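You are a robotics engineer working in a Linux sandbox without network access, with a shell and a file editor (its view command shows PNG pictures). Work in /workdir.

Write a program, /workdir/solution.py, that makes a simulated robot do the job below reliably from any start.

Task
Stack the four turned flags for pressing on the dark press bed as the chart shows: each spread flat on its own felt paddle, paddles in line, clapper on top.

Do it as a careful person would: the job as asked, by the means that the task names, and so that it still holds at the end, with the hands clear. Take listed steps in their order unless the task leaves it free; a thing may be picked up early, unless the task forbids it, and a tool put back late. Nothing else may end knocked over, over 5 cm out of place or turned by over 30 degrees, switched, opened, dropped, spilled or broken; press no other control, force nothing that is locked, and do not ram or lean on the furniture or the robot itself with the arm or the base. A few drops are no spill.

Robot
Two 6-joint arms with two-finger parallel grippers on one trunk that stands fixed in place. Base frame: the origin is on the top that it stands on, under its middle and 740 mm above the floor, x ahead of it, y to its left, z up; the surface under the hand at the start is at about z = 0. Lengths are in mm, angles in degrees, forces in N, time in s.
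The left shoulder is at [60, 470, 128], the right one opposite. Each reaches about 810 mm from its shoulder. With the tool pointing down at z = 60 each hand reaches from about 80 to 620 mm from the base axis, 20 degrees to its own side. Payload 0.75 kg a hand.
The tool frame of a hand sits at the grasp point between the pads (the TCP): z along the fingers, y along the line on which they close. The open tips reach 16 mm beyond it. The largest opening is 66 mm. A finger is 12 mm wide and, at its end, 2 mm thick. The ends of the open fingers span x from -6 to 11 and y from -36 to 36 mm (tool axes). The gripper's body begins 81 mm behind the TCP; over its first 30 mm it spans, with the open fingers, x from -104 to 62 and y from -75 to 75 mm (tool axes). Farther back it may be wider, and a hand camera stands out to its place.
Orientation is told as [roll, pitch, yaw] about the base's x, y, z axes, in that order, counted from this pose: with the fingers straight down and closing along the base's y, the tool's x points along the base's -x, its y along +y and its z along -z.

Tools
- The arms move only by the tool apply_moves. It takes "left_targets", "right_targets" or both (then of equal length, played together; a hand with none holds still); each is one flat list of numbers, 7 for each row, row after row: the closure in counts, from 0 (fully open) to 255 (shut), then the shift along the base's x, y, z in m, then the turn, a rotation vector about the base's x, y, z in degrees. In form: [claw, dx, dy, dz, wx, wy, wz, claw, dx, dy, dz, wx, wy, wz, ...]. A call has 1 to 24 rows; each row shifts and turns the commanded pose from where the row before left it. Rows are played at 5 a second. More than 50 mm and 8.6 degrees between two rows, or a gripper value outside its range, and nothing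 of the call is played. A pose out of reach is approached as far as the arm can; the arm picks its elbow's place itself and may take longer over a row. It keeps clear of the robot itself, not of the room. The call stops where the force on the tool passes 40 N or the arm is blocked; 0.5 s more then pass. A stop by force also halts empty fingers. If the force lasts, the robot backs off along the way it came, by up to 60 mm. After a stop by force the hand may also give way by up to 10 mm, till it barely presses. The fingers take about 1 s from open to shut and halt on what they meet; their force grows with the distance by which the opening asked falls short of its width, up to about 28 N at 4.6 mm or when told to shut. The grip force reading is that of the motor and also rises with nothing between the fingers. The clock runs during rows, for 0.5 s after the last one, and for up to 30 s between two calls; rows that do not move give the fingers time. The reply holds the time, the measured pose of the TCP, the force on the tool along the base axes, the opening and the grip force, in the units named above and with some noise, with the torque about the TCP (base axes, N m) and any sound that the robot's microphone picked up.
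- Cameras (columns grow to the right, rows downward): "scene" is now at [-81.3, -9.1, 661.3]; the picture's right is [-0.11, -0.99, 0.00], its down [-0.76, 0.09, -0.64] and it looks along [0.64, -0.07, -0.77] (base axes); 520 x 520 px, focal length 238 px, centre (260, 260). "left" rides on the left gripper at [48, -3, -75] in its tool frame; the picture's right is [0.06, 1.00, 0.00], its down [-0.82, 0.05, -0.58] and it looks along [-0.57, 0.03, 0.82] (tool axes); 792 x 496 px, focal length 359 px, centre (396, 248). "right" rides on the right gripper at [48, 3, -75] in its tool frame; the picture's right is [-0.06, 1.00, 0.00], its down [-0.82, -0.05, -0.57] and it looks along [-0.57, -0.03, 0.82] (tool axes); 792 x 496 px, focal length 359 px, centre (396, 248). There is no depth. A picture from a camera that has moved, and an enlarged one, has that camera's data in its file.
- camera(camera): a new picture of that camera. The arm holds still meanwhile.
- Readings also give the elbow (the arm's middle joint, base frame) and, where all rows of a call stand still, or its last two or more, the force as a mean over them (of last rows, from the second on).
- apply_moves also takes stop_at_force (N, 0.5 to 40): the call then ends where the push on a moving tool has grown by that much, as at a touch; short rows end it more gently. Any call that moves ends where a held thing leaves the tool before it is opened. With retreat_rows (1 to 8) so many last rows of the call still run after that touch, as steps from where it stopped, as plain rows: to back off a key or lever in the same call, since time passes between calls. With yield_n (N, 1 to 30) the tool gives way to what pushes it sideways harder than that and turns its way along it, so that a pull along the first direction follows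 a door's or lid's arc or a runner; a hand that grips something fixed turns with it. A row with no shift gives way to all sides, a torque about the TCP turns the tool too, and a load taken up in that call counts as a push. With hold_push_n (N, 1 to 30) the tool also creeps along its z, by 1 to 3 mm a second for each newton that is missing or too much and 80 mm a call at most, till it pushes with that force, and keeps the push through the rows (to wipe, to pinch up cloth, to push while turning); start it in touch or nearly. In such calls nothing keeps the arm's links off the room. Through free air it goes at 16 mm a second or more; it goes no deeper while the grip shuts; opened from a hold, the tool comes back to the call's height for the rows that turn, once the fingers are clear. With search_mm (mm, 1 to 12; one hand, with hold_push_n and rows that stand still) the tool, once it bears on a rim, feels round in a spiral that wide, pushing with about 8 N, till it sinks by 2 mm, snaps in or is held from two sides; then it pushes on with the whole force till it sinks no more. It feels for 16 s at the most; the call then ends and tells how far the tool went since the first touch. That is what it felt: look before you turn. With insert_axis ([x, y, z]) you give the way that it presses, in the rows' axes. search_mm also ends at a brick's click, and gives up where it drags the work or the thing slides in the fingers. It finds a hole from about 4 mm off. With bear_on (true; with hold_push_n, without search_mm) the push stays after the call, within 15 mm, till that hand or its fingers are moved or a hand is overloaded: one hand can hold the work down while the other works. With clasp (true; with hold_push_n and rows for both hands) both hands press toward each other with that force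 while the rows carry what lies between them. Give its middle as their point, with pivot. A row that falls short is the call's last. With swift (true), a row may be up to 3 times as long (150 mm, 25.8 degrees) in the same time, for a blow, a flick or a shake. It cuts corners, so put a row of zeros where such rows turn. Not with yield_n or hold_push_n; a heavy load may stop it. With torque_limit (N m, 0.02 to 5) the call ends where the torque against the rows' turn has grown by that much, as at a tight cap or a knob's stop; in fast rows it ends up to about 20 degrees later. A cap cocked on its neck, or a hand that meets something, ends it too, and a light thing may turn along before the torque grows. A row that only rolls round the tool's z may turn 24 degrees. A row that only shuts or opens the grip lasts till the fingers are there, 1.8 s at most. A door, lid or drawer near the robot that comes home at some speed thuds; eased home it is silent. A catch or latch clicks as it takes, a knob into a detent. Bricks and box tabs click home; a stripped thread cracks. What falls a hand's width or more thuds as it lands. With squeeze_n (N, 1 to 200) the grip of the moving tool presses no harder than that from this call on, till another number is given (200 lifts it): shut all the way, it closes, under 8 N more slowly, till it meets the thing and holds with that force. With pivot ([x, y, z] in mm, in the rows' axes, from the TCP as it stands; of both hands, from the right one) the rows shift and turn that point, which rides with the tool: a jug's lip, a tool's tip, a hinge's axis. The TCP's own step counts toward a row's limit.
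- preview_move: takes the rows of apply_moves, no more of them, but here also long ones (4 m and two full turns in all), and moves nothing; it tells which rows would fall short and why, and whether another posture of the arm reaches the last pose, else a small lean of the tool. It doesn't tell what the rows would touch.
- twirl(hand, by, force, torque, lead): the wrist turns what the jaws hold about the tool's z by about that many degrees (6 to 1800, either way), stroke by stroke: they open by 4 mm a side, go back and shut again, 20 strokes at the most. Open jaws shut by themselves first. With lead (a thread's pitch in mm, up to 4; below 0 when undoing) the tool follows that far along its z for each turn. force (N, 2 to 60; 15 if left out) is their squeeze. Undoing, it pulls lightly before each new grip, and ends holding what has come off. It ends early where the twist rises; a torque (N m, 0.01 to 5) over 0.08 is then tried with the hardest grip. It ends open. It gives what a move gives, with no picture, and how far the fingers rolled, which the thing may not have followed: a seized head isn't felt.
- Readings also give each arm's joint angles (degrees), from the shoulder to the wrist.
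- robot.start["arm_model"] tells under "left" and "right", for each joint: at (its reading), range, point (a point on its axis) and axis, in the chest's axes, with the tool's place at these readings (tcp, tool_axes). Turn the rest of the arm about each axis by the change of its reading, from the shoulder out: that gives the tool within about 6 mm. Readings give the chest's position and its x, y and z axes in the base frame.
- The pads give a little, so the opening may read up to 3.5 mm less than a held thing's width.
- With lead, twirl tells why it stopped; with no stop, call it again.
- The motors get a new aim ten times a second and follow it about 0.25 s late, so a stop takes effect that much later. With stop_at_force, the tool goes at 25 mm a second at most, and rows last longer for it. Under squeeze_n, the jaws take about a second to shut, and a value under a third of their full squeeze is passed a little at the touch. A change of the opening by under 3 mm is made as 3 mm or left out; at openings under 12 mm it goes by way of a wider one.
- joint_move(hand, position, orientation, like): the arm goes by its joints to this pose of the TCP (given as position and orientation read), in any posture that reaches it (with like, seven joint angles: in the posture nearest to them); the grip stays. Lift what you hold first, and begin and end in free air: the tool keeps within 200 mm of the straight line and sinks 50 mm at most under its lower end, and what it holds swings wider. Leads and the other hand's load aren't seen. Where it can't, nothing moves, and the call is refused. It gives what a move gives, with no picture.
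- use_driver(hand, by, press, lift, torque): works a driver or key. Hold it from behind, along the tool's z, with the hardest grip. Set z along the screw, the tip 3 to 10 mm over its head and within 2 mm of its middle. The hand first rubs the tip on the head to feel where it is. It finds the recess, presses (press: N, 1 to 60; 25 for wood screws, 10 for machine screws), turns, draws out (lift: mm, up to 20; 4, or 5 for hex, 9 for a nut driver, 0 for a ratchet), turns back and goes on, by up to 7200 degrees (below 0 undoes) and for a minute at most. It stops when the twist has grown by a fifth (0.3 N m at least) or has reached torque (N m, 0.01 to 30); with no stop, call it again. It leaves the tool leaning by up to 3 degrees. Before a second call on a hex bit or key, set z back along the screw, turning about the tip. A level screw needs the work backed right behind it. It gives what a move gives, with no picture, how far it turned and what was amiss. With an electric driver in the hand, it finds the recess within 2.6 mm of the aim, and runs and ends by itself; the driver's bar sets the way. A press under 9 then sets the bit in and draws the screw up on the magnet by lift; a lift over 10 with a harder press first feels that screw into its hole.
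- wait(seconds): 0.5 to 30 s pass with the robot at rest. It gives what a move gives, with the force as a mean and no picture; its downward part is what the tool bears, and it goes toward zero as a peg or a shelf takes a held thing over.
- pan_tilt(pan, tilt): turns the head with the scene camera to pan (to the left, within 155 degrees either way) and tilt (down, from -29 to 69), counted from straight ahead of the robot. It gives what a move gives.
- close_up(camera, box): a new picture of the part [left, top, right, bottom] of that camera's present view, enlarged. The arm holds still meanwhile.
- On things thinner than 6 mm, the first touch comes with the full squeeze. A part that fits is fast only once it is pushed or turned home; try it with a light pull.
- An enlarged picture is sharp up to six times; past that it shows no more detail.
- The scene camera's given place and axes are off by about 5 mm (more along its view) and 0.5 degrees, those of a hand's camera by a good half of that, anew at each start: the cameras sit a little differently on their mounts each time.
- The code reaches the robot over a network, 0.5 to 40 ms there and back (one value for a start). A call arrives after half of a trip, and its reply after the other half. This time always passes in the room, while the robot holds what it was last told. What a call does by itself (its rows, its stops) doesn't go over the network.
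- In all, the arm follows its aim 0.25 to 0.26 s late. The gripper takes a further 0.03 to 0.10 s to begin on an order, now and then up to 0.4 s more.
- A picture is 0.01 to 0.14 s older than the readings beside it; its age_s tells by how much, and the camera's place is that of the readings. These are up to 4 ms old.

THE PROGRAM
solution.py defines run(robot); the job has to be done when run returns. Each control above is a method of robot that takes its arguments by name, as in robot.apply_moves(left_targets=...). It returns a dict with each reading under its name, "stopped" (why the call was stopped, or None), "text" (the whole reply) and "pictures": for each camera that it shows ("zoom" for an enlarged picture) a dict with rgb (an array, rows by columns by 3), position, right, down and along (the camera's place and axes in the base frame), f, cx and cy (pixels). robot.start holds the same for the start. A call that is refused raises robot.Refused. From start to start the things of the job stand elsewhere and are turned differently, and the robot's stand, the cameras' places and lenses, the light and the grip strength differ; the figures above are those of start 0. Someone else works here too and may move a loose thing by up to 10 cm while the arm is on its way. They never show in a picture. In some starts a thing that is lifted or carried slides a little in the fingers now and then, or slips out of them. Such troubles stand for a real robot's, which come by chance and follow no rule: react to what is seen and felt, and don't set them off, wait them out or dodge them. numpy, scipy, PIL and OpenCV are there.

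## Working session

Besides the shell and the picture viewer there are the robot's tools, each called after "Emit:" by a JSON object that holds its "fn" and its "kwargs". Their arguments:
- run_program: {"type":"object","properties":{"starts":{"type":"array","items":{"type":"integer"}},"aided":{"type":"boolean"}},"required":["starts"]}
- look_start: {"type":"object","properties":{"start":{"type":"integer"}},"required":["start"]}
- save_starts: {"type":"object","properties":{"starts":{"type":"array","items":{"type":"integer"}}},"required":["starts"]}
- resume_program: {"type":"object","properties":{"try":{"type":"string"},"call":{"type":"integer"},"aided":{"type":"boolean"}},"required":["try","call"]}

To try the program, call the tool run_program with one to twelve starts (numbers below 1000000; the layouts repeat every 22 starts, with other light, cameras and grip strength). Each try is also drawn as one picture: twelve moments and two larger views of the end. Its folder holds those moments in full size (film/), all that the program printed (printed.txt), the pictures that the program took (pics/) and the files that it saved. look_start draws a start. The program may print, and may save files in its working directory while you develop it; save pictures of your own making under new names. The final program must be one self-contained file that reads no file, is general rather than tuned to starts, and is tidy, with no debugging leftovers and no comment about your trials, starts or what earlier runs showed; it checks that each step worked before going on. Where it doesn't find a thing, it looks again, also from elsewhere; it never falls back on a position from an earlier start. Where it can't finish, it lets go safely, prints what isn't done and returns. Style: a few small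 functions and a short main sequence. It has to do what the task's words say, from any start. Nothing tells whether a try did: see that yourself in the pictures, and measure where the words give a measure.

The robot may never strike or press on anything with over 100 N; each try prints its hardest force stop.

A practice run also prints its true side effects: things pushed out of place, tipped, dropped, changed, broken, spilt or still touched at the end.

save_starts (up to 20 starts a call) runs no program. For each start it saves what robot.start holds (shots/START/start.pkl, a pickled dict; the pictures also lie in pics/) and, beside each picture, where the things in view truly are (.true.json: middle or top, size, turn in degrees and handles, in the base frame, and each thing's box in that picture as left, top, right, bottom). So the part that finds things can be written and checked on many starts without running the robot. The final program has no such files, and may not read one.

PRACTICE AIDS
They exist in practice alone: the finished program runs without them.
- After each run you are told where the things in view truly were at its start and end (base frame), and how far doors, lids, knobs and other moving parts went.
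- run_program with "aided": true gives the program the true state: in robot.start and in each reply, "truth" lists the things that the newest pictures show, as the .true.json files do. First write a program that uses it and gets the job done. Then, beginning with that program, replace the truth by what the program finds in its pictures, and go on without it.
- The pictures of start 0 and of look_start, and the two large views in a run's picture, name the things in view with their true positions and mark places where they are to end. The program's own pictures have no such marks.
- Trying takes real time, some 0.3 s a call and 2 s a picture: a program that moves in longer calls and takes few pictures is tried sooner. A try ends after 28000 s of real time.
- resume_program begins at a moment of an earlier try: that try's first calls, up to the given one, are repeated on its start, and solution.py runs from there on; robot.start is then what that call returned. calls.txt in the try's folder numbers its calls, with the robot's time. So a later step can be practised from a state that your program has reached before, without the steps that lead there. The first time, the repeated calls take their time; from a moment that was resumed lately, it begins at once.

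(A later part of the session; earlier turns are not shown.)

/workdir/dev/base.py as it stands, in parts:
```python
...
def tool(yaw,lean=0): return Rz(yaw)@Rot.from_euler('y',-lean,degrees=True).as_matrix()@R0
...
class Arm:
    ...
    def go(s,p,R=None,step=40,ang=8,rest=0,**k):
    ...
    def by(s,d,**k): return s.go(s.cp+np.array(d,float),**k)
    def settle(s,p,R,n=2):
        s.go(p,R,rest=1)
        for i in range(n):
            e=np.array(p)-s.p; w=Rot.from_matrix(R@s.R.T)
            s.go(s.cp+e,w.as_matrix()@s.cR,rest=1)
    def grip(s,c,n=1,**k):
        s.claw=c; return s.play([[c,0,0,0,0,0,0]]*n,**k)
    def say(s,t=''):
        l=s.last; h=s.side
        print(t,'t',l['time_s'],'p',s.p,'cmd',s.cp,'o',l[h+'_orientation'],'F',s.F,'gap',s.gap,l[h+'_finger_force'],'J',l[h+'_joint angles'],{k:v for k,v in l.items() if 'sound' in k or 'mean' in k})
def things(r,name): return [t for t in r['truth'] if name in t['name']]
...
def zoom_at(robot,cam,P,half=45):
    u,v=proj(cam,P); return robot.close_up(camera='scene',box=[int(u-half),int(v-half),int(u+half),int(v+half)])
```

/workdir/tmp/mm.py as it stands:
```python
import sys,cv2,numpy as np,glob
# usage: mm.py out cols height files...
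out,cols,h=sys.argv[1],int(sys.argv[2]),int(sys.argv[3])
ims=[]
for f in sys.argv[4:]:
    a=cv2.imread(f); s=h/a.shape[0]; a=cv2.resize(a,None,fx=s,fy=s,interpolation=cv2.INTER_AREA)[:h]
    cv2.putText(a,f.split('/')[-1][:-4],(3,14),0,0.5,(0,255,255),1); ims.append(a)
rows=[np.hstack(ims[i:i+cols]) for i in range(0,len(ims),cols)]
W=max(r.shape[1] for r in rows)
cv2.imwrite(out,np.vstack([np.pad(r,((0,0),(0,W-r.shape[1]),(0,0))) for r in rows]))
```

Emit:
{"fn": "run_program", "kwargs": {"starts": [9], "aided": true}}

```text
start 9: the program ran to its end; ended at 22 s after 26 calls; force stops 0; side effects: none; picture: runs/005_start9/film.png
truly, at the start (base frame, mm): felt paddle middle [288.0, -34.0, 19.0], turned -90.0 degrees; felt paddle middle [287.0, 96.0, 19.0], turned -90.0 degrees; felt paddle middle [286.0, 226.0, 19.0], turned -90.0 degrees; felt paddle middle [277.0, 405.0, 19.0], turned -150.0 degrees; turned deer flag middle [394.0, -505.0, 1.0], its own corners [[420.0, -543.0, 1.0], [420.0, -467.0, 1.0], [320.0, -505.0, 1.0], [320.0, -505.0, 1.0]], 100% lying open; turned holly flag middle [267.0, -396.0, 1.0], its own corners [[291.0, -435.0, 1.0], [294.0, -360.0, 1.0], [193.0, -393.0, 0.0], [193.0, -393.0, 0.0]], 100% lying open; turned star flag middle [395.0, -394.0, 1.0], its own corners [[422.0, -432.0, 1.0], [420.0, -356.0, 1.0], [322.0, -394.0, 0.0], [322.0, -394.0, 0.0]], 100% lying open; turned forest flag middle [259.0, -521.0, 1.0], its own corners [[272.0, -565.0, 1.0], [295.0, -493.0, 1.0], [189.0, -500.0, 0.0], [189.0, -500.0, 0.0]], 100% lying open; wooden clapper middle [452.0, 32.0, 40.0], turned 0.0 degrees; dark press bed middle [321.0, -222.0, 24.0], turned 11.0 degrees
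truly, at the end (base frame, mm): felt paddle middle [288.0, -34.0, 19.0], turned -90.0 degrees; felt paddle middle [287.0, 96.0, 19.0], turned -90.0 degrees; felt paddle middle [286.0, 226.0, 19.0], turned -90.0 degrees; felt paddle middle [277.0, 405.0, 19.0], turned -150.0 degrees; turned deer flag middle [384.0, -513.0, 1.0], its own corners [[411.0, -550.0, 1.0], [409.0, -475.0, 1.0], [310.0, -514.0, 1.0], [310.0, -514.0, 1.0]], 100% lying open; turned holly flag middle [267.0, -396.0, 1.0], its own corners [[291.0, -435.0, 1.0], [294.0, -360.0, 1.0], [193.0, -393.0, 0.0], [193.0, -393.0, 0.0]], 100% lying open; turned star flag middle [395.0, -394.0, 1.0], its own corners [[422.0, -432.0, 1.0], [420.0, -356.0, 1.0], [322.0, -394.0, 0.0], [322.0, -394.0, 0.0]], 100% lying open; turned forest flag middle [259.0, -521.0, 1.0], its own corners [[272.0, -565.0, 1.0], [295.0, -493.0, 1.0], [189.0, -500.0, 0.0], [189.0, -500.0, 0.0]], 100% lying open; wooden clapper middle [452.0, 32.0, 40.0], turned 0.0 degrees; dark press bed middle [321.0, -222.0, 24.0], turned 11.0 degrees; green t-shirt middle [206.0, -820.0, 2.0], its own corners (two of the hem, then the upper outer ends) [[-25.0, -653.0, 2.0], [-25.0, -986.0, 2.0], [321.0, -1072.0, 3.0], [321.0, -568.0, 3.0]], the middle of its top edge [409.0, -820.0, 2.0], 100% lying open
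.4 3.1] gap 17.3 0.2 J [-6.1, 9.4, 0.0, 121.0, 0.1, 49.0, -6.3] {'left_mean force': [0.08, -0.1, 0.13], 'right_mean force': [0.96, 0.64, 0.05]}
head pan, tilt: [-1.7, 58.5]
grip t 9.9 p [ 398.5 -505.5   17.7] cmd [ 393.  -504.8   20.3] o [-0.1, -1.3, 0.2] F [-0.2  0.5 12.7] gap 0.0 20.1 J [-6.1, 9.7, 0.0, 121.2, 0.1, 47.8, -6.3] {'left_mean force': [-0.27, -0.04, 0.32], 'right_mean force': [0.63, -0.13, 6.42]}
head pan, tilt: [-1.7, 58.5]
    [([394.0, -505.0, 1.0], [[421.0, -542.0, 1.0], [420.0, -467.0, 1.0], [322.0, -507.0, 1.0]], 3.0, 1.0)]
lift t 11.7 p [ 391.2 -504.9   41.5] cmd [ 398.5 -505.5   57.7] o [0.3, 1.2, 0.2] F [ 1.7 -0.3 -6. ] gap 0.0 19.9 J [-6.1, 7.0, 0.0, 119.3, 0.1, 55.0, -6.4] {'left_mean force': [-0.17, -0.09, 0.16], 'right_mean force': [-0.32, 0.71, -5.62]}
    [([387.0, -504.0, 1.0], [[414.0, -542.0, 1.0], [413.0, -466.0, 1.0], [314.0, -506.0, 1.0]], 2.0, 1.0)]
lift t 13.9 p [ 394.2 -504.9  100.3] cmd [ 398.5 -505.5  117.7] o [0.3, 1.2, 0.2] F [ 0.5  0.2 -5.8] gap 0.0 19.3 J [-6.0, 1.6, 0.0, 113.3, 0.2, 66.4, -6.4] {'left_mean force': [-0.1, 0.18, 0.13], 'right_mean force': [0.26, -0.09, -5.57]}
    [([387.0, -504.0, 1.0], [[414.0, -542.0, 1.0], [413.0, -466.0, 1.0], [314.0, -506.0, 1.0]], 2.0, 1.0)]
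down t 16.3 p [ 398.1 -505.6   44.4] cmd [ 398.5 -505.5   47.7] o [0.0, -1.0, 0.1] F [ 1.2 -1.   4.3] gap 0.0 20.2 J [-6.1, 6.5, 0.0, 119.3, 0.1, 53.3, -6.3] {'left_mean force': [-0.08, -0.1, 0.14], 'right_mean force': [1.21, -0.85, 3.8]}
STOP stopped in row 8 (right hand): the force on the tool changed by as much as was asked; the commanded pose now lies on the row's line, as far along as the tool got
touch t 18.4 p [ 399.3 -505.5   17.7] cmd [ 399.3 -505.5   17.7] o [-0.1, -1.5, 0.2] F [2.1 0.  3.7] gap 0.0 20.3 J [-6.0, 9.7, 0.0, 121.2, 0.1, 47.6, -6.3] {}
    [([389.0, -504.0, 1.0], [[417.0, -541.0, 1.0], [415.0, -466.0, 1.0], [316.0, -506.0, 0.0]], 4.0, 1.0)]
open t 19.6 p [ 399.  -504.7   18. ] cmd [ 399.3 -505.5   17.7] o [0.0, -1.4, 0.2] F [-0.6  1.9  5. ] gap 18.7 0.1 J [-5.9, 9.7, 0.0, 121.2, 0.2, 47.9, -6.3] {'left_mean force': [0.1, -0.11, 0.11], 'right_mean force': [0.15, 1.23, 4.39]}
lift t 22.1 p [ 397.5 -504.6   87.2] cmd [ 399.3 -505.5   97.7] o [0.2, 0.3, 0.3] F [ 0.1  0.7 -5.1] gap 19.0 0.0 J [-6.0, 2.8, 0.0, 114.6, 0.2, 63.0, -6.4] {'left_mean force': [-0.3, -0.1, 0.14], 'right_mean force': [0.43, 0.13, -5.41]}
    [([384.0, -513.0, 1.0], [[411.0, -550.0, 1.0], [409.0, -475.0, 1.0], [310.0, -514.0, 1.0]], 2.0, 1.0)]
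```

```bash
cd /workdir; d=$(ls -d runs/* | tail -1); cut -c1-200 $d/printed.txt; python3 tmp/mm.py tmp/a.png 4 300 $(ls $d/pics/*.png | tail -n +5)
```

```text
settled t 3.1 p [ 394.9 -505.1   79.4] cmd [ 396.8 -507.    73.8] o [0.1, -0.5, 0.1] F [1.1 0.1 4. ] gap 17.3 0.1 J [-6.0, 2.6, 0.0, 116.5, 0.1, 60.5, -6.2] {}
settled t 5.0 p [ 391.7 -505.6   31.8] cmd [ 398.2 -504.3   29.5] o [0.1, 0.2, 0.1] F [-3.9  0.3  2.1] gap 17.3 0.0 J [-6.2, 7.6, 0.0, 120.7, 0.1, 51.9, -6.4] {}
STOP stopped in row 4 (right hand): the force on the tool changed by as much as was asked; the commanded pose now lies on the row's line, as far along as the tool got
touch t 6.3 p [ 393.  -504.8   20.3] cmd [ 393.  -504.8   20.3] o [0.1, 0.3, 0.2] F [-0.3  0.9 -3.2] gap 17.3 0.1 J [-6.0, 9.4, 0.0, 121.0, 0.1, 49.9, -6.3] {}
push t 8.0 p [ 396.5 -505.4   20.2] cmd [ 393.  -504.8   20.3] o [0.0, -0.7, 0.2] F [1.5 0.4 3.1] gap 17.3 0.2 J [-6.1, 9.4, 0.0, 121.0, 0.1, 49.0, -6.3] {'left_mean force': [0.08, -0.1, 0.13], 'right
head pan, tilt: [-1.7, 58.5]
grip t 9.9 p [ 398.5 -505.5   17.7] cmd [ 393.  -504.8   20.3] o [-0.1, -1.3, 0.2] F [-0.2  0.5 12.7] gap 0.0 20.1 J [-6.1, 9.7, 0.0, 121.2, 0.1, 47.8, -6.3] {'left_mean force': [-0.27, -0.04, 0.32], 
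head pan, tilt: [-1.7, 58.5]
    [([394.0, -505.0, 1.0], [[421.0, -542.0, 1.0], [420.0, -467.0, 1.0], [322.0, -507.0, 1.0]], 3.0, 1.0)]
lift t 11.7 p [ 391.2 -504.9   41.5] cmd [ 398.5 -505.5   57.7] o [0.3, 1.2, 0.2] F [ 1.7 -0.3 -6. ] gap 0.0 19.9 J [-6.1, 7.0, 0.0, 119.3, 0.1, 55.0, -6.4] {'left_mean force': [-0.17, -0.09, 0.16], '
    [([387.0, -504.0, 1.0], [[414.0, -542.0, 1.0], [413.0, -466.0, 1.0], [314.0, -506.0, 1.0]], 2.0, 1.0)]
lift t 13.9 p [ 394.2 -504.9  100.3] cmd [ 398.5 -505.5  117.7] o [0.3, 1.2, 0.2] F [ 0.5  0.2 -5.8] gap 0.0 19.3 J [-6.0, 1.6, 0.0, 113.3, 0.2, 66.4, -6.4] {'left_mean force': [-0.1, 0.18, 0.13], 'ri
    [([387.0, -504.0, 1.0], [[414.0, -542.0, 1.0], [413.0, -466.0, 1.0], [314.0, -506.0, 1.0]], 2.0, 1.0)]
down t 16.3 p [ 398.1 -505.6   44.4] cmd [ 398.5 -505.5   47.7] o [0.0, -1.0, 0.1] F [ 1.2 -1.   4.3] gap 0.0 20.2 J [-6.1, 6.5, 0.0, 119.3, 0.1, 53.3, -6.3] {'left_mean force': [-0.08, -0.1, 0.14], '
STOP stopped in row 8 (right hand): the force on the tool changed by as much as was asked; the commanded pose now lies on the row's line, as far along as the tool got
touch t 18.4 p [ 399.3 -505.5   17.7] cmd [ 399.3 -505.5   17.7] o [-0.1, -1.5, 0.2] F [2.1 0.  3.7] gap 0.0 20.3 J [-6.0, 9.7, 0.0, 121.2, 0.1, 47.6, -6.3] {}
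    [([389.0, -504.0, 1.0], [[417.0, -541.0, 1.0], [415.0, -466.0, 1.0], [316.0, -506.0, 0.0]], 4.0, 1.0)]
open t 19.6 p [ 399.  -504.7   18. ] cmd [ 399.3 -505.5   17.7] o [0.0, -1.4, 0.2] F [-0.6  1.9  5. ] gap 18.7 0.1 J [-5.9, 9.7, 0.0, 121.2, 0.2, 47.9, -6.3] {'left_mean force': [0.1, -0.11, 0.11], 'r
lift t 22.1 p [ 397.5 -504.6   87.2] cmd [ 399.3 -505.5   97.7] o [0.2, 0.3, 0.3] F [ 0.1  0.7 -5.1] gap 19.0 0.0 J [-6.0, 2.8, 0.0, 114.6, 0.2, 63.0, -6.4] {'left_mean force': [-0.3, -0.1, 0.14], 'ri
    [([384.0, -513.0, 1.0], [[411.0, -550.0, 1.0], [409.0, -475.0, 1.0], [310.0, -514.0, 1.0]], 2.0, 1.0)]
```

View /workdir/tmp/a.png

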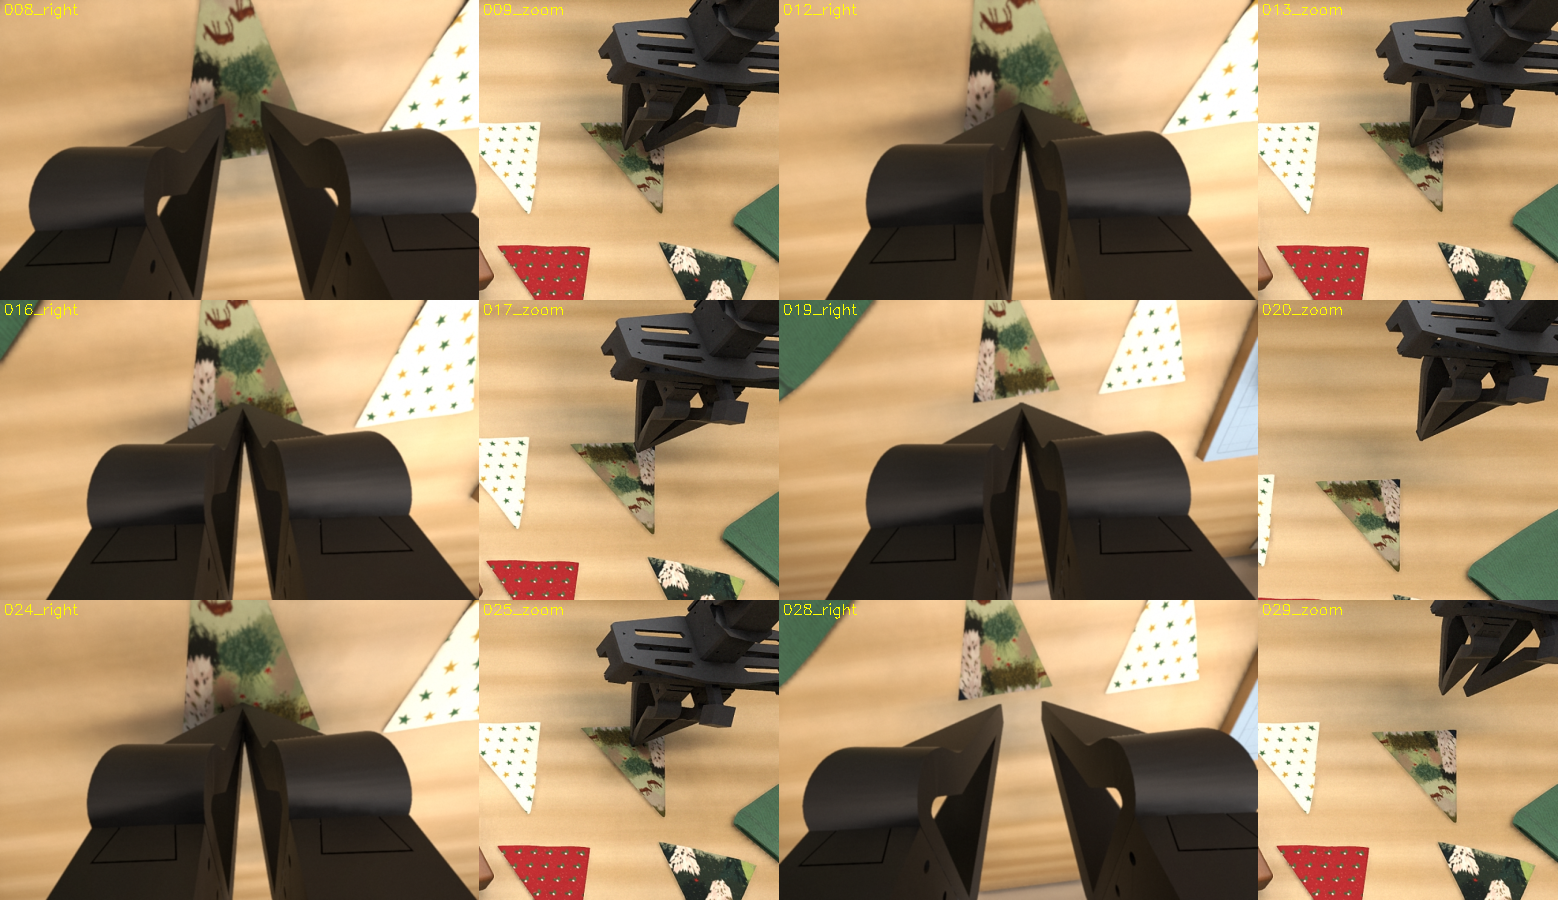

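```bash
cd /workdir; sed -i "s/,{k:v for k,v in l.items() if 'sound' in k or 'mean' in k})/,l.get(h+'_mean force',''),l.get('sound',''))/; s/,'J',l\[h+'_joint angles'\]//" dev/base.py; cat > dev/e2.py <<'E'
def fl(r,n): 
    t=things(r,n)
    print('   ',[(x['centre'],x['own_corners'][:3],x['top_z'],x['lies_open']) for x in t])
def trial(robot,A,cam,name,claw,off,yaw,push):
    print('==',name,claw,off,yaw,push)
    f=things(robot.start,name)[0]; C=np.array(f['own_corners'][:3]); c=C.mean(0); print(C)
    h=c+[off,0,0]
    R=tool(yaw)
    A.claw=claw
    A.go([h[0],h[1],80],R)
    A.settle([h[0],h[1],35],R,1); A.say('settled')
    A.by([0,0,-25],step=5,rest=1); A.say('touch')
    A.grip(claw,5,hold_push_n=push); A.say('push')
    A.grip(255,6,hold_push_n=push); A.say('grip')
    robot.camera(camera='right'); fl(zoom_at(robot,cam,h,40),name)
    A.cp=A.p
    A.by([0,0,100],step=10,rest=2); A.say('lift')
    robot.camera(camera='right'); fl(zoom_at(robot,cam,h+[0,0,70],40),name)
    A.by([0,0,-100],step=10,rest=2); A.say('down')
    fl(zoom_at(robot,cam,h,40),name)
    A.grip(claw,1); A.say('open')
    A.by([0,0,80],step=10,rest=2); A.say('lift')
    fl(zoom_at(robot,cam,h,40),name)
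def run(robot):
    A=Arm(robot,'right'); cam=robot.start['pictures']['scene']
    trial(robot,A,cam,'deer',190,8,0,5)
    trial(robot,A,cam,'star',140,12,0,5)
    trial(robot,A,cam,'holly',170,8,90,5)
E
cat dev/base.py dev/e2.py > solution.py
```

```text
(no output)
```

Emit:
{"fn": "run_program", "kwargs": {"starts": [9], "aided": true}}

```text
start 9: the program ran to its end; ended at 70 s after 48 calls; force stops 0; side effects: none; picture: runs/006_start9/film.png
truly, at the start (base frame, mm): felt paddle middle [288.0, -34.0, 19.0], turned -90.0 degrees; felt paddle middle [287.0, 96.0, 19.0], turned -90.0 degrees; felt paddle middle [286.0, 226.0, 19.0], turned -90.0 degrees; felt paddle middle [277.0, 405.0, 19.0], turned -150.0 degrees; turned deer flag middle [394.0, -505.0, 1.0], its own corners [[420.0, -543.0, 1.0], [420.0, -467.0, 1.0], [320.0, -505.0, 1.0], [320.0, -505.0, 1.0]], 100% lying open; turned holly flag middle [267.0, -396.0, 1.0], its own corners [[291.0, -435.0, 1.0], [294.0, -360.0, 1.0], [193.0, -393.0, 0.0], [193.0, -393.0, 0.0]], 100% lying open; turned star flag middle [395.0, -394.0, 1.0], its own corners [[422.0, -432.0, 1.0], [420.0, -356.0, 1.0], [322.0, -394.0, 0.0], [322.0, -394.0, 0.0]], 100% lying open; turned forest flag middle [259.0, -521.0, 1.0], its own corners [[272.0, -565.0, 1.0], [295.0, -493.0, 1.0], [189.0, -500.0, 0.0], [189.0, -500.0, 0.0]], 100% lying open; wooden clapper middle [452.0, 32.0, 40.0], turned 0.0 degrees; dark press bed middle [321.0, -222.0, 24.0], turned 11.0 degrees
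truly, at the end (base frame, mm): felt paddle middle [288.0, -34.0, 19.0], turned -90.0 degrees; felt paddle middle [287.0, 96.0, 19.0], turned -90.0 degrees; felt paddle middle [286.0, 226.0, 19.0], turned -90.0 degrees; felt paddle middle [277.0, 405.0, 19.0], turned -150.0 degrees; turned deer flag middle [380.0, -502.0, 1.0], its own corners [[408.0, -539.0, 1.0], [406.0, -464.0, 1.0], [307.0, -504.0, 0.0], [307.0, -504.0, 0.0]], 100% lying open; turned holly flag middle [264.0, -397.0, 1.0], its own corners [[286.0, -437.0, 1.0], [293.0, -362.0, 1.0], [193.0, -391.0, 0.0], [193.0, -391.0, 0.0]], 100% lying open; turned star flag middle [382.0, -396.0, 1.0], its own corners [[407.0, -434.0, 1.0], [409.0, -359.0, 1.0], [309.0, -393.0, 0.0], [309.0, -393.0, 0.0]], 100% lying open; turned forest flag middle [259.0, -521.0, 1.0], its own corners [[272.0, -565.0, 1.0], [295.0, -493.0, 1.0], [189.0, -500.0, 0.0], [189.0, -500.0, 0.0]], 100% lying open; wooden clapper middle [452.0, 32.0, 40.0], turned 0.0 degrees; dark press bed middle [321.0, -222.0, 24.0], turned 11.0 degrees; green t-shirt middle [206.0, -820.0, 2.0], its own corners (two of the hem, then the upper outer ends) [[-25.0, -653.0, 2.0], [-25.0, -986.0, 2.0], [321.0, -1072.0, 3.0], [321.0, -568.0, 3.0]], the middle of its top edge [409.0, -820.0, 2.0], 100% lying open
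5.0], [421.0, -343.0, 2.0], [324.0, -384.0, 0.0]], 5.0, 1.0)]
lift t 39.3 p [ 394.9 -394.4  100.9] cmd [ 399.5 -394.1  117.2] o [-0.5, 1.8, 0.0] F [ 1.  -0.2 -6.5] gap 0.3 0.0 [0.39, -0.33, -5.51] 
    [([389.0, -381.0, 1.0], [[415.0, -420.0, 1.0], [416.0, -344.0, 1.0], [316.0, -379.0, 0.0]], 3.0, 1.0)]
down t 42.3 p [ 399.2 -393.9   17. ] cmd [ 399.5 -394.1   17.2] o [0.0, -0.4, -0.1] F [ 0.5 -0.7 10. ] gap 0.2 0.0 [0.89, 0.28, 7.23] 
    [([389.0, -381.0, 1.0], [[415.0, -419.0, 5.0], [416.0, -344.0, 2.0], [317.0, -380.0, 0.0]], 5.0, 1.0)]
open t 43.5 p [ 399.2 -392.2   17.5] cmd [ 399.5 -394.1   17.2] o [0.2, -0.5, 0.0] F [-1.2  2.  13.8] gap 29.6 0.0 [0.05, 1.89, 12.84] 
lift t 46.0 p [ 394.4 -394.8   81.4] cmd [ 399.5 -394.1   97.2] o [-0.5, 1.9, -0.1] F [ 0.9  0.4 -6. ] gap 30.2 0.0 [0.16, 0.22, -5.67] 
    [([382.0, -396.0, 1.0], [[407.0, -434.0, 1.0], [409.0, -359.0, 1.0], [309.0, -393.0, 0.0]], 3.0, 1.0)]
== holly 170 8 90 5
[[ 291. -435.    1.]
 [ 294. -360.    1.]
 [ 193. -393.    0.]]
settled t 51.0 p [ 267.2 -396.4   34. ] cmd [ 267.1 -395.5   35.6] o [0.0, -0.1, 89.9] F [-1.7 -1.1  1.3] gap 22.2 0.1  
touch t 52.7 p [ 270.9 -394.5   16.9] cmd [ 267.1 -395.5   10.6] o [-1.2, -0.5, 89.9] F [-4.8 -1.6 33. ] gap 22.2 0.7  
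push t 54.2 p [ 267.1 -395.6   17.5] cmd [ 267.1 -395.5   10.6] o [-0.1, -0.1, 89.9] F [ 1.5 -1.   7.1] gap 22.2 0.6 [0.93, 0.13, 12.54] 
grip t 60.8 p [ 267.2 -395.5   17.4] cmd [ 267.1 -395.5   10.6] o [-0.2, -0.1, 90.0] F [1.2 0.6 8. ] gap 3.7 4.1 [2.34, -0.35, 8.95] 
    [([267.0, -396.0, 2.0], [[287.0, -431.0, 1.0], [290.0, -362.0, 1.0], [204.0, -396.0, 0.0]], 10.0, 0.96)]
lift t 63.8 p [ 263.5 -396.4  107.4] cmd [ 267.2 -395.5  117.4] o [1.5, 0.5, 90.0] F [ 1.2  1.3 -7.6] gap 3.5 3.4 [0.97, 0.63, -5.78] 
    [([262.0, -394.0, 80.0], [[272.0, -431.0, 76.0], [276.0, -358.0, 78.0], [236.0, -392.0, 33.0]], 101.0, 0.54)]
down t 66.8 p [ 266.2 -396.1   17.5] cmd [ 267.2 -395.5   17.4] o [-0.2, -0.1, 89.9] F [0.5 1.2 7.9] gap 3.5 3.8 [0.8, -0.16, 5.12] 
    [([265.0, -397.0, 2.0], [[285.0, -433.0, 1.0], [289.0, -362.0, 1.0], [202.0, -395.0, 0.0]], 11.0, 0.95)]
open t 67.8 p [ 266.  -396.1   17.4] cmd [ 267.2 -395.5   17.4] o [-0.2, -0.1, 89.9] F [2.  1.7 9.9] gap 21.0 0.1 [1.33, 0.0, 9.03] 
lift t 70.3 p [ 262.3 -397.6   87. ] cmd [ 267.2 -395.5   97.4] o [1.6, 0.6, 89.8] F [ 1.1  0.2 -5.7] gap 21.4 0.0 [0.79, 0.24, -6.32] 
    [([264.0, -397.0, 1.0], [[286.0, -437.0, 1.0], [293.0, -362.0, 1.0], [193.0, -391.0, 0.0]], 6.0, 1.0)]
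```

```bash
cd /workdir; d=$(ls -d runs/* | tail -1); cut -c1-170 $d/printed.txt | head -36; python3 tmp/mm.py tmp/a.png 6 240 $(ls $d/pics/*.png | tail -n +4)
```

```text
== deer 190 8 0 5
[[ 420. -543.    1.]
 [ 420. -467.    1.]
 [ 320. -505.    1.]]
settled t 4.0 p [ 392.6 -504.1   33.5] cmd [ 396.7 -506.7   31.1] o [0.1, 0.0, -0.1] F [-1.5  0.7  3.5] gap 17.3 0.1  
touch t 5.7 p [ 397.9 -505.6   17.5] cmd [ 396.7 -506.7    6.1] o [0.0, -1.3, 0.0] F [-0.9  0.6 22.4] gap 17.0 0.2  
push t 7.3 p [ 395.1 -505.6   18. ] cmd [ 396.7 -506.7    6.1] o [0.0, -0.5, 0.0] F [1.  0.3 5.7] gap 17.3 0.1 [1.18, 0.09, 10.12] 
grip t 13.8 p [ 395.6 -505.8   17.7] cmd [ 396.7 -506.7    6.1] o [0.0, -0.7, 0.0] F [ 0.6 -0.5  9. ] gap 0.0 13.2 [0.32, 0.26, 8.9] 
    [([395.0, -497.0, 1.0], [[421.0, -534.0, 1.0], [419.0, -458.0, 1.0], [322.0, -503.0, 0.0]], 5.0, 1.0)]
lift t 16.8 p [ 390.6 -504.7  103. ] cmd [ 395.6 -505.8  117.7] o [0.3, 1.9, 0.0] F [-0.2  0.5 -4.3] gap 0.0 13.6 [0.25, -0.05, -5.35] 
    [([388.0, -495.0, 1.0], [[414.0, -533.0, 1.0], [414.0, -457.0, 1.0], [314.0, -497.0, 0.0]], 2.0, 1.0)]
down t 19.8 p [ 396.  -506.4   17.9] cmd [ 395.6 -505.8   17.7] o [0.0, -0.3, -0.1] F [ 2.8 -1.2  5.2] gap 0.0 13.4 [1.07, -0.31, 4.6] 
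    [([388.0, -495.0, 1.0], [[414.0, -533.0, 1.0], [414.0, -457.0, 1.0], [315.0, -497.0, 0.0]], 2.0, 1.0)]
open t 20.8 p [ 396.4 -504.6   17.7] cmd [ 395.6 -505.8   17.7] o [0.1, -0.4, 0.0] F [ 0.   1.3 11.6] gap 16.5 0.0 [0.26, 1.19, 10.41] 
lift t 23.3 p [ 390.  -504.4   83.2] cmd [ 395.6 -505.8   97.7] o [0.3, 2.0, 0.0] F [ 0.6 -0.8 -6.1] gap 17.0 0.0 [0.51, 0.19, -5.65] 
    [([380.0, -502.0, 1.0], [[408.0, -539.0, 1.0], [406.0, -464.0, 1.0], [307.0, -504.0, 0.0]], 2.0, 1.0)]
== star 140 12 0 5
[[ 422. -432.    1.]
 [ 420. -356.    1.]
 [ 322. -394.    0.]]
settled t 26.5 p [ 399.5 -393.8   33.4] cmd [ 400.  -394.3   36.1] o [0.0, -0.4, 0.0] F [ 1.8 -0.5  4.2] gap 30.1 0.1  
touch t 28.2 p [ 401.9 -393.2   17.4] cmd [ 400.  -394.3   11.1] o [0.2, -1.3, -0.2] F [ 0.1  0.4 23.3] gap 30.1 0.0  
push t 29.8 p [ 399.2 -394.3   17.8] cmd [ 400.  -394.3   11.1] o [0.0, -0.5, 0.0] F [0.6 0.6 4.6] gap 29.9 0.0 [1.28, 0.17, 9.66] 
grip t 36.3 p [ 399.5 -394.1   17.2] cmd [ 400.  -394.3   11.1] o [0.1, -0.7, 0.0] F [ 1.2 -0.9  9.7] gap 0.3 0.2 [1.18, -0.42, 8.83] 
    [([396.0, -381.0, 1.0], [[422.0, -418.0, 5.0], [421.0, -343.0, 2.0], [324.0, -384.0, 0.0]], 5.0, 1.0)]
lift t 39.3 p [ 394.9 -394.4  100.9] cmd [ 399.5 -394.1  117.2] o [-0.5, 1.8, 0.0] F [ 1.  -0.2 -6.5] gap 0.3 0.0 [0.39, -0.33, -5.51] 
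    [([389.0, -381.0, 1.0], [[415.0, -420.0, 1.0], [416.0, -344.0, 1.0], [316.0, -379.0, 0.0]], 3.0, 1.0)]
down t 42.3 p [ 399.2 -393.9   17. ] cmd [ 399.5 -394.1   17.2] o [0.0, -0.4, -0.1] F [ 0.5 -0.7 10. ] gap 0.2 0.0 [0.89, 0.28, 7.23] 
    [([389.0, -381.0, 1.0], [[415.0, -419.0, 5.0], [416.0, -344.0, 2.0], [317.0, -380.0, 0.0]], 5.0, 1.0)]
open t 43.5 p [ 399.2 -392.2   17.5] cmd [ 399.5 -394.1   17.2] o [0.2, -0.5, 0.0] F [-1.2  2.  13.8] gap 29.6 0.0 [0.05, 1.89, 12.84] 
lift t 46.0 p [ 394.4 -394.8   81.4] cmd [ 399.5 -394.1   97.2] o [-0.5, 1.9, -0.1] F [ 0.9  0.4 -6. ] gap 30.2 0.0 [0.16, 0.22, -5.67] 
    [([382.0, -396.0, 1.0], [[407.0, -434.0, 1.0], [409.0, -359.0, 1.0], [309.0, -393.0, 0.0]], 3.0, 1.0)]
== holly 170 8 90 5
[[ 291. -435.    1.]
 [ 294. -360.    1.]
 [ 193. -393.    0.]]
```

View /workdir/tmp/a.png

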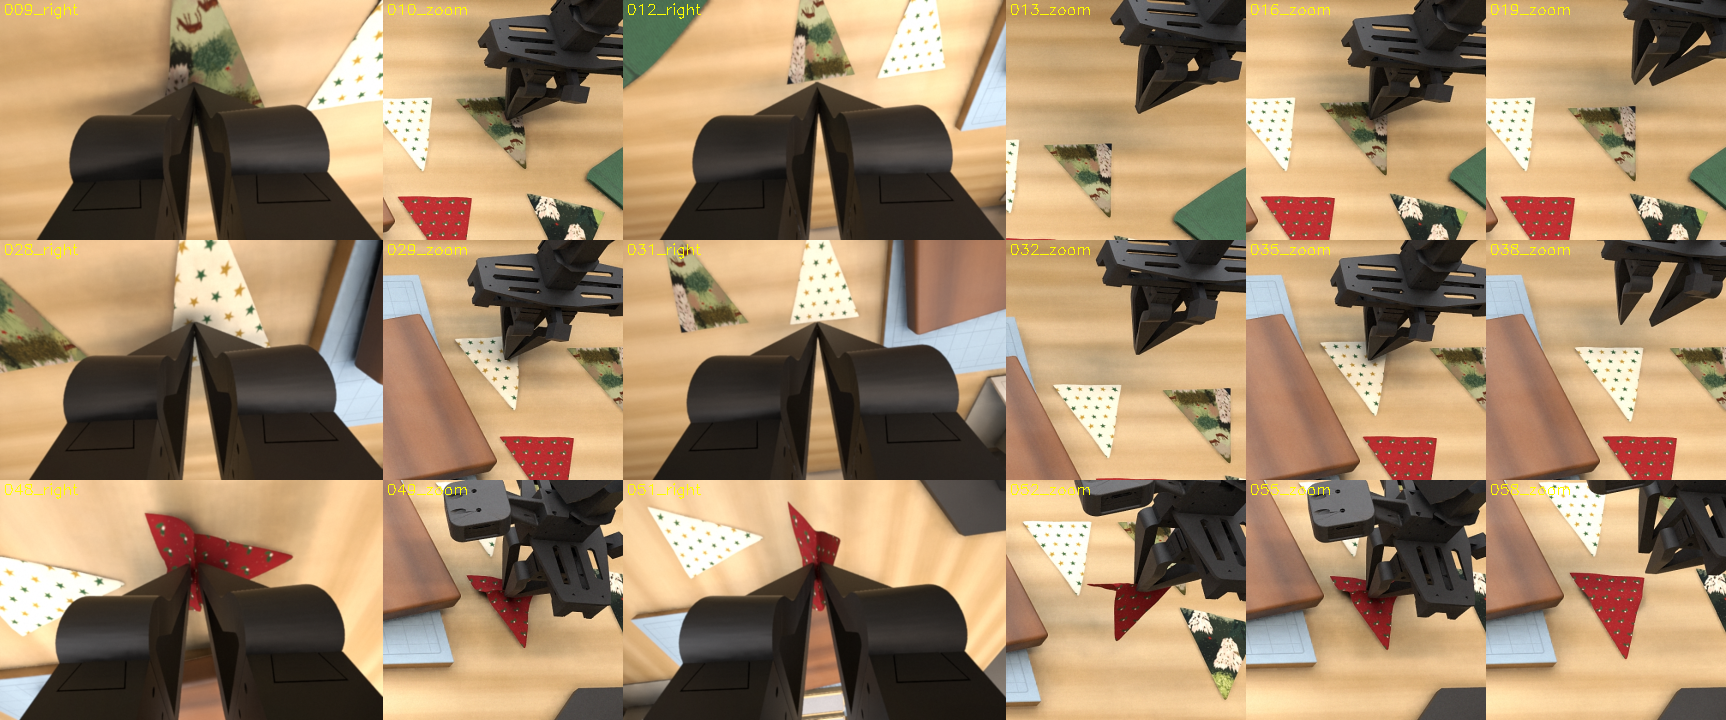

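```bash
cd /workdir; cat >> dev/base.py <<'E'
class Log:
    def __init__(s,robot): s.r=robot; s.start=robot.start; s.Refused=robot.Refused; s.log=[('start',{},robot.start)]
    def __getattr__(s,n):
        def f(**k):
            r=getattr(s.r,n)(**k); s.log.append((n,k,r)); return r
        return f
    def save(s): pickle.dump(s.log,open('log.pkl','wb'))
E
cat > dev/e3.py <<'E'
def run(robot):
    robot=Log(robot)
    A=Arm(robot,'right'); L=Arm(robot,'left'); cam=robot.start['pictures']['scene']
    L.go([350,470,280],tool(0))
    A.go([300,-520,300],tool(0))
    for t in things(robot.start,'paddle')+things(robot.start,'clapper')+things(robot.start,'bed'):
        zoom_at(robot,cam,t['centre'],44)
    zoom_at(robot,cam,[330,-460,0],44)
    for p,yaw,lean in [([300,-480,220],0,0),([420,-440,160],0,0),([400,-440,160],90,0),([330,-440,160],170,0),([330,-440,160],-70,0),
              ([300,-250,220],0,0),([250,-200,140],0,0),([330,-220,220],90,0),([330,-220,220],180,0),([330,-220,200],-30,0),
              ([230,-40,160],0,0),([230,-40,100],0,0),([260,0,160],90,0),([300,0,160],180,0),([440,20,180],0,0),([440,20,180],90,0),([160,-40,70],0,35)]:
        R=tool(yaw,lean)
        if abs(yaw-getattr(A,'yaw',0))>150: A.go(p,tool((yaw+A.yaw)/2))
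        A.yaw=yaw
        A.go(p,R,rest=1); A.say(str(yaw)); robot.camera(camera='right')
    A.go([300,-250,250],tool(0))
    for p,yaw in [([260,380,180],0),([260,380,180],80),([260,380,180],-90),([260,200,160],0),([300,60,160],-90),([230,0,160],0)]:
        if abs(yaw-getattr(L,'yaw',0))>150: L.go(p,tool((yaw+L.yaw)/2))
        L.yaw=yaw
        L.go(p,tool(yaw),rest=1); L.say(str(yaw)); robot.camera(camera='left')
    robot.save()
E
cat dev/base.py dev/e3.py > solution.py
```

```text
(no output)
```

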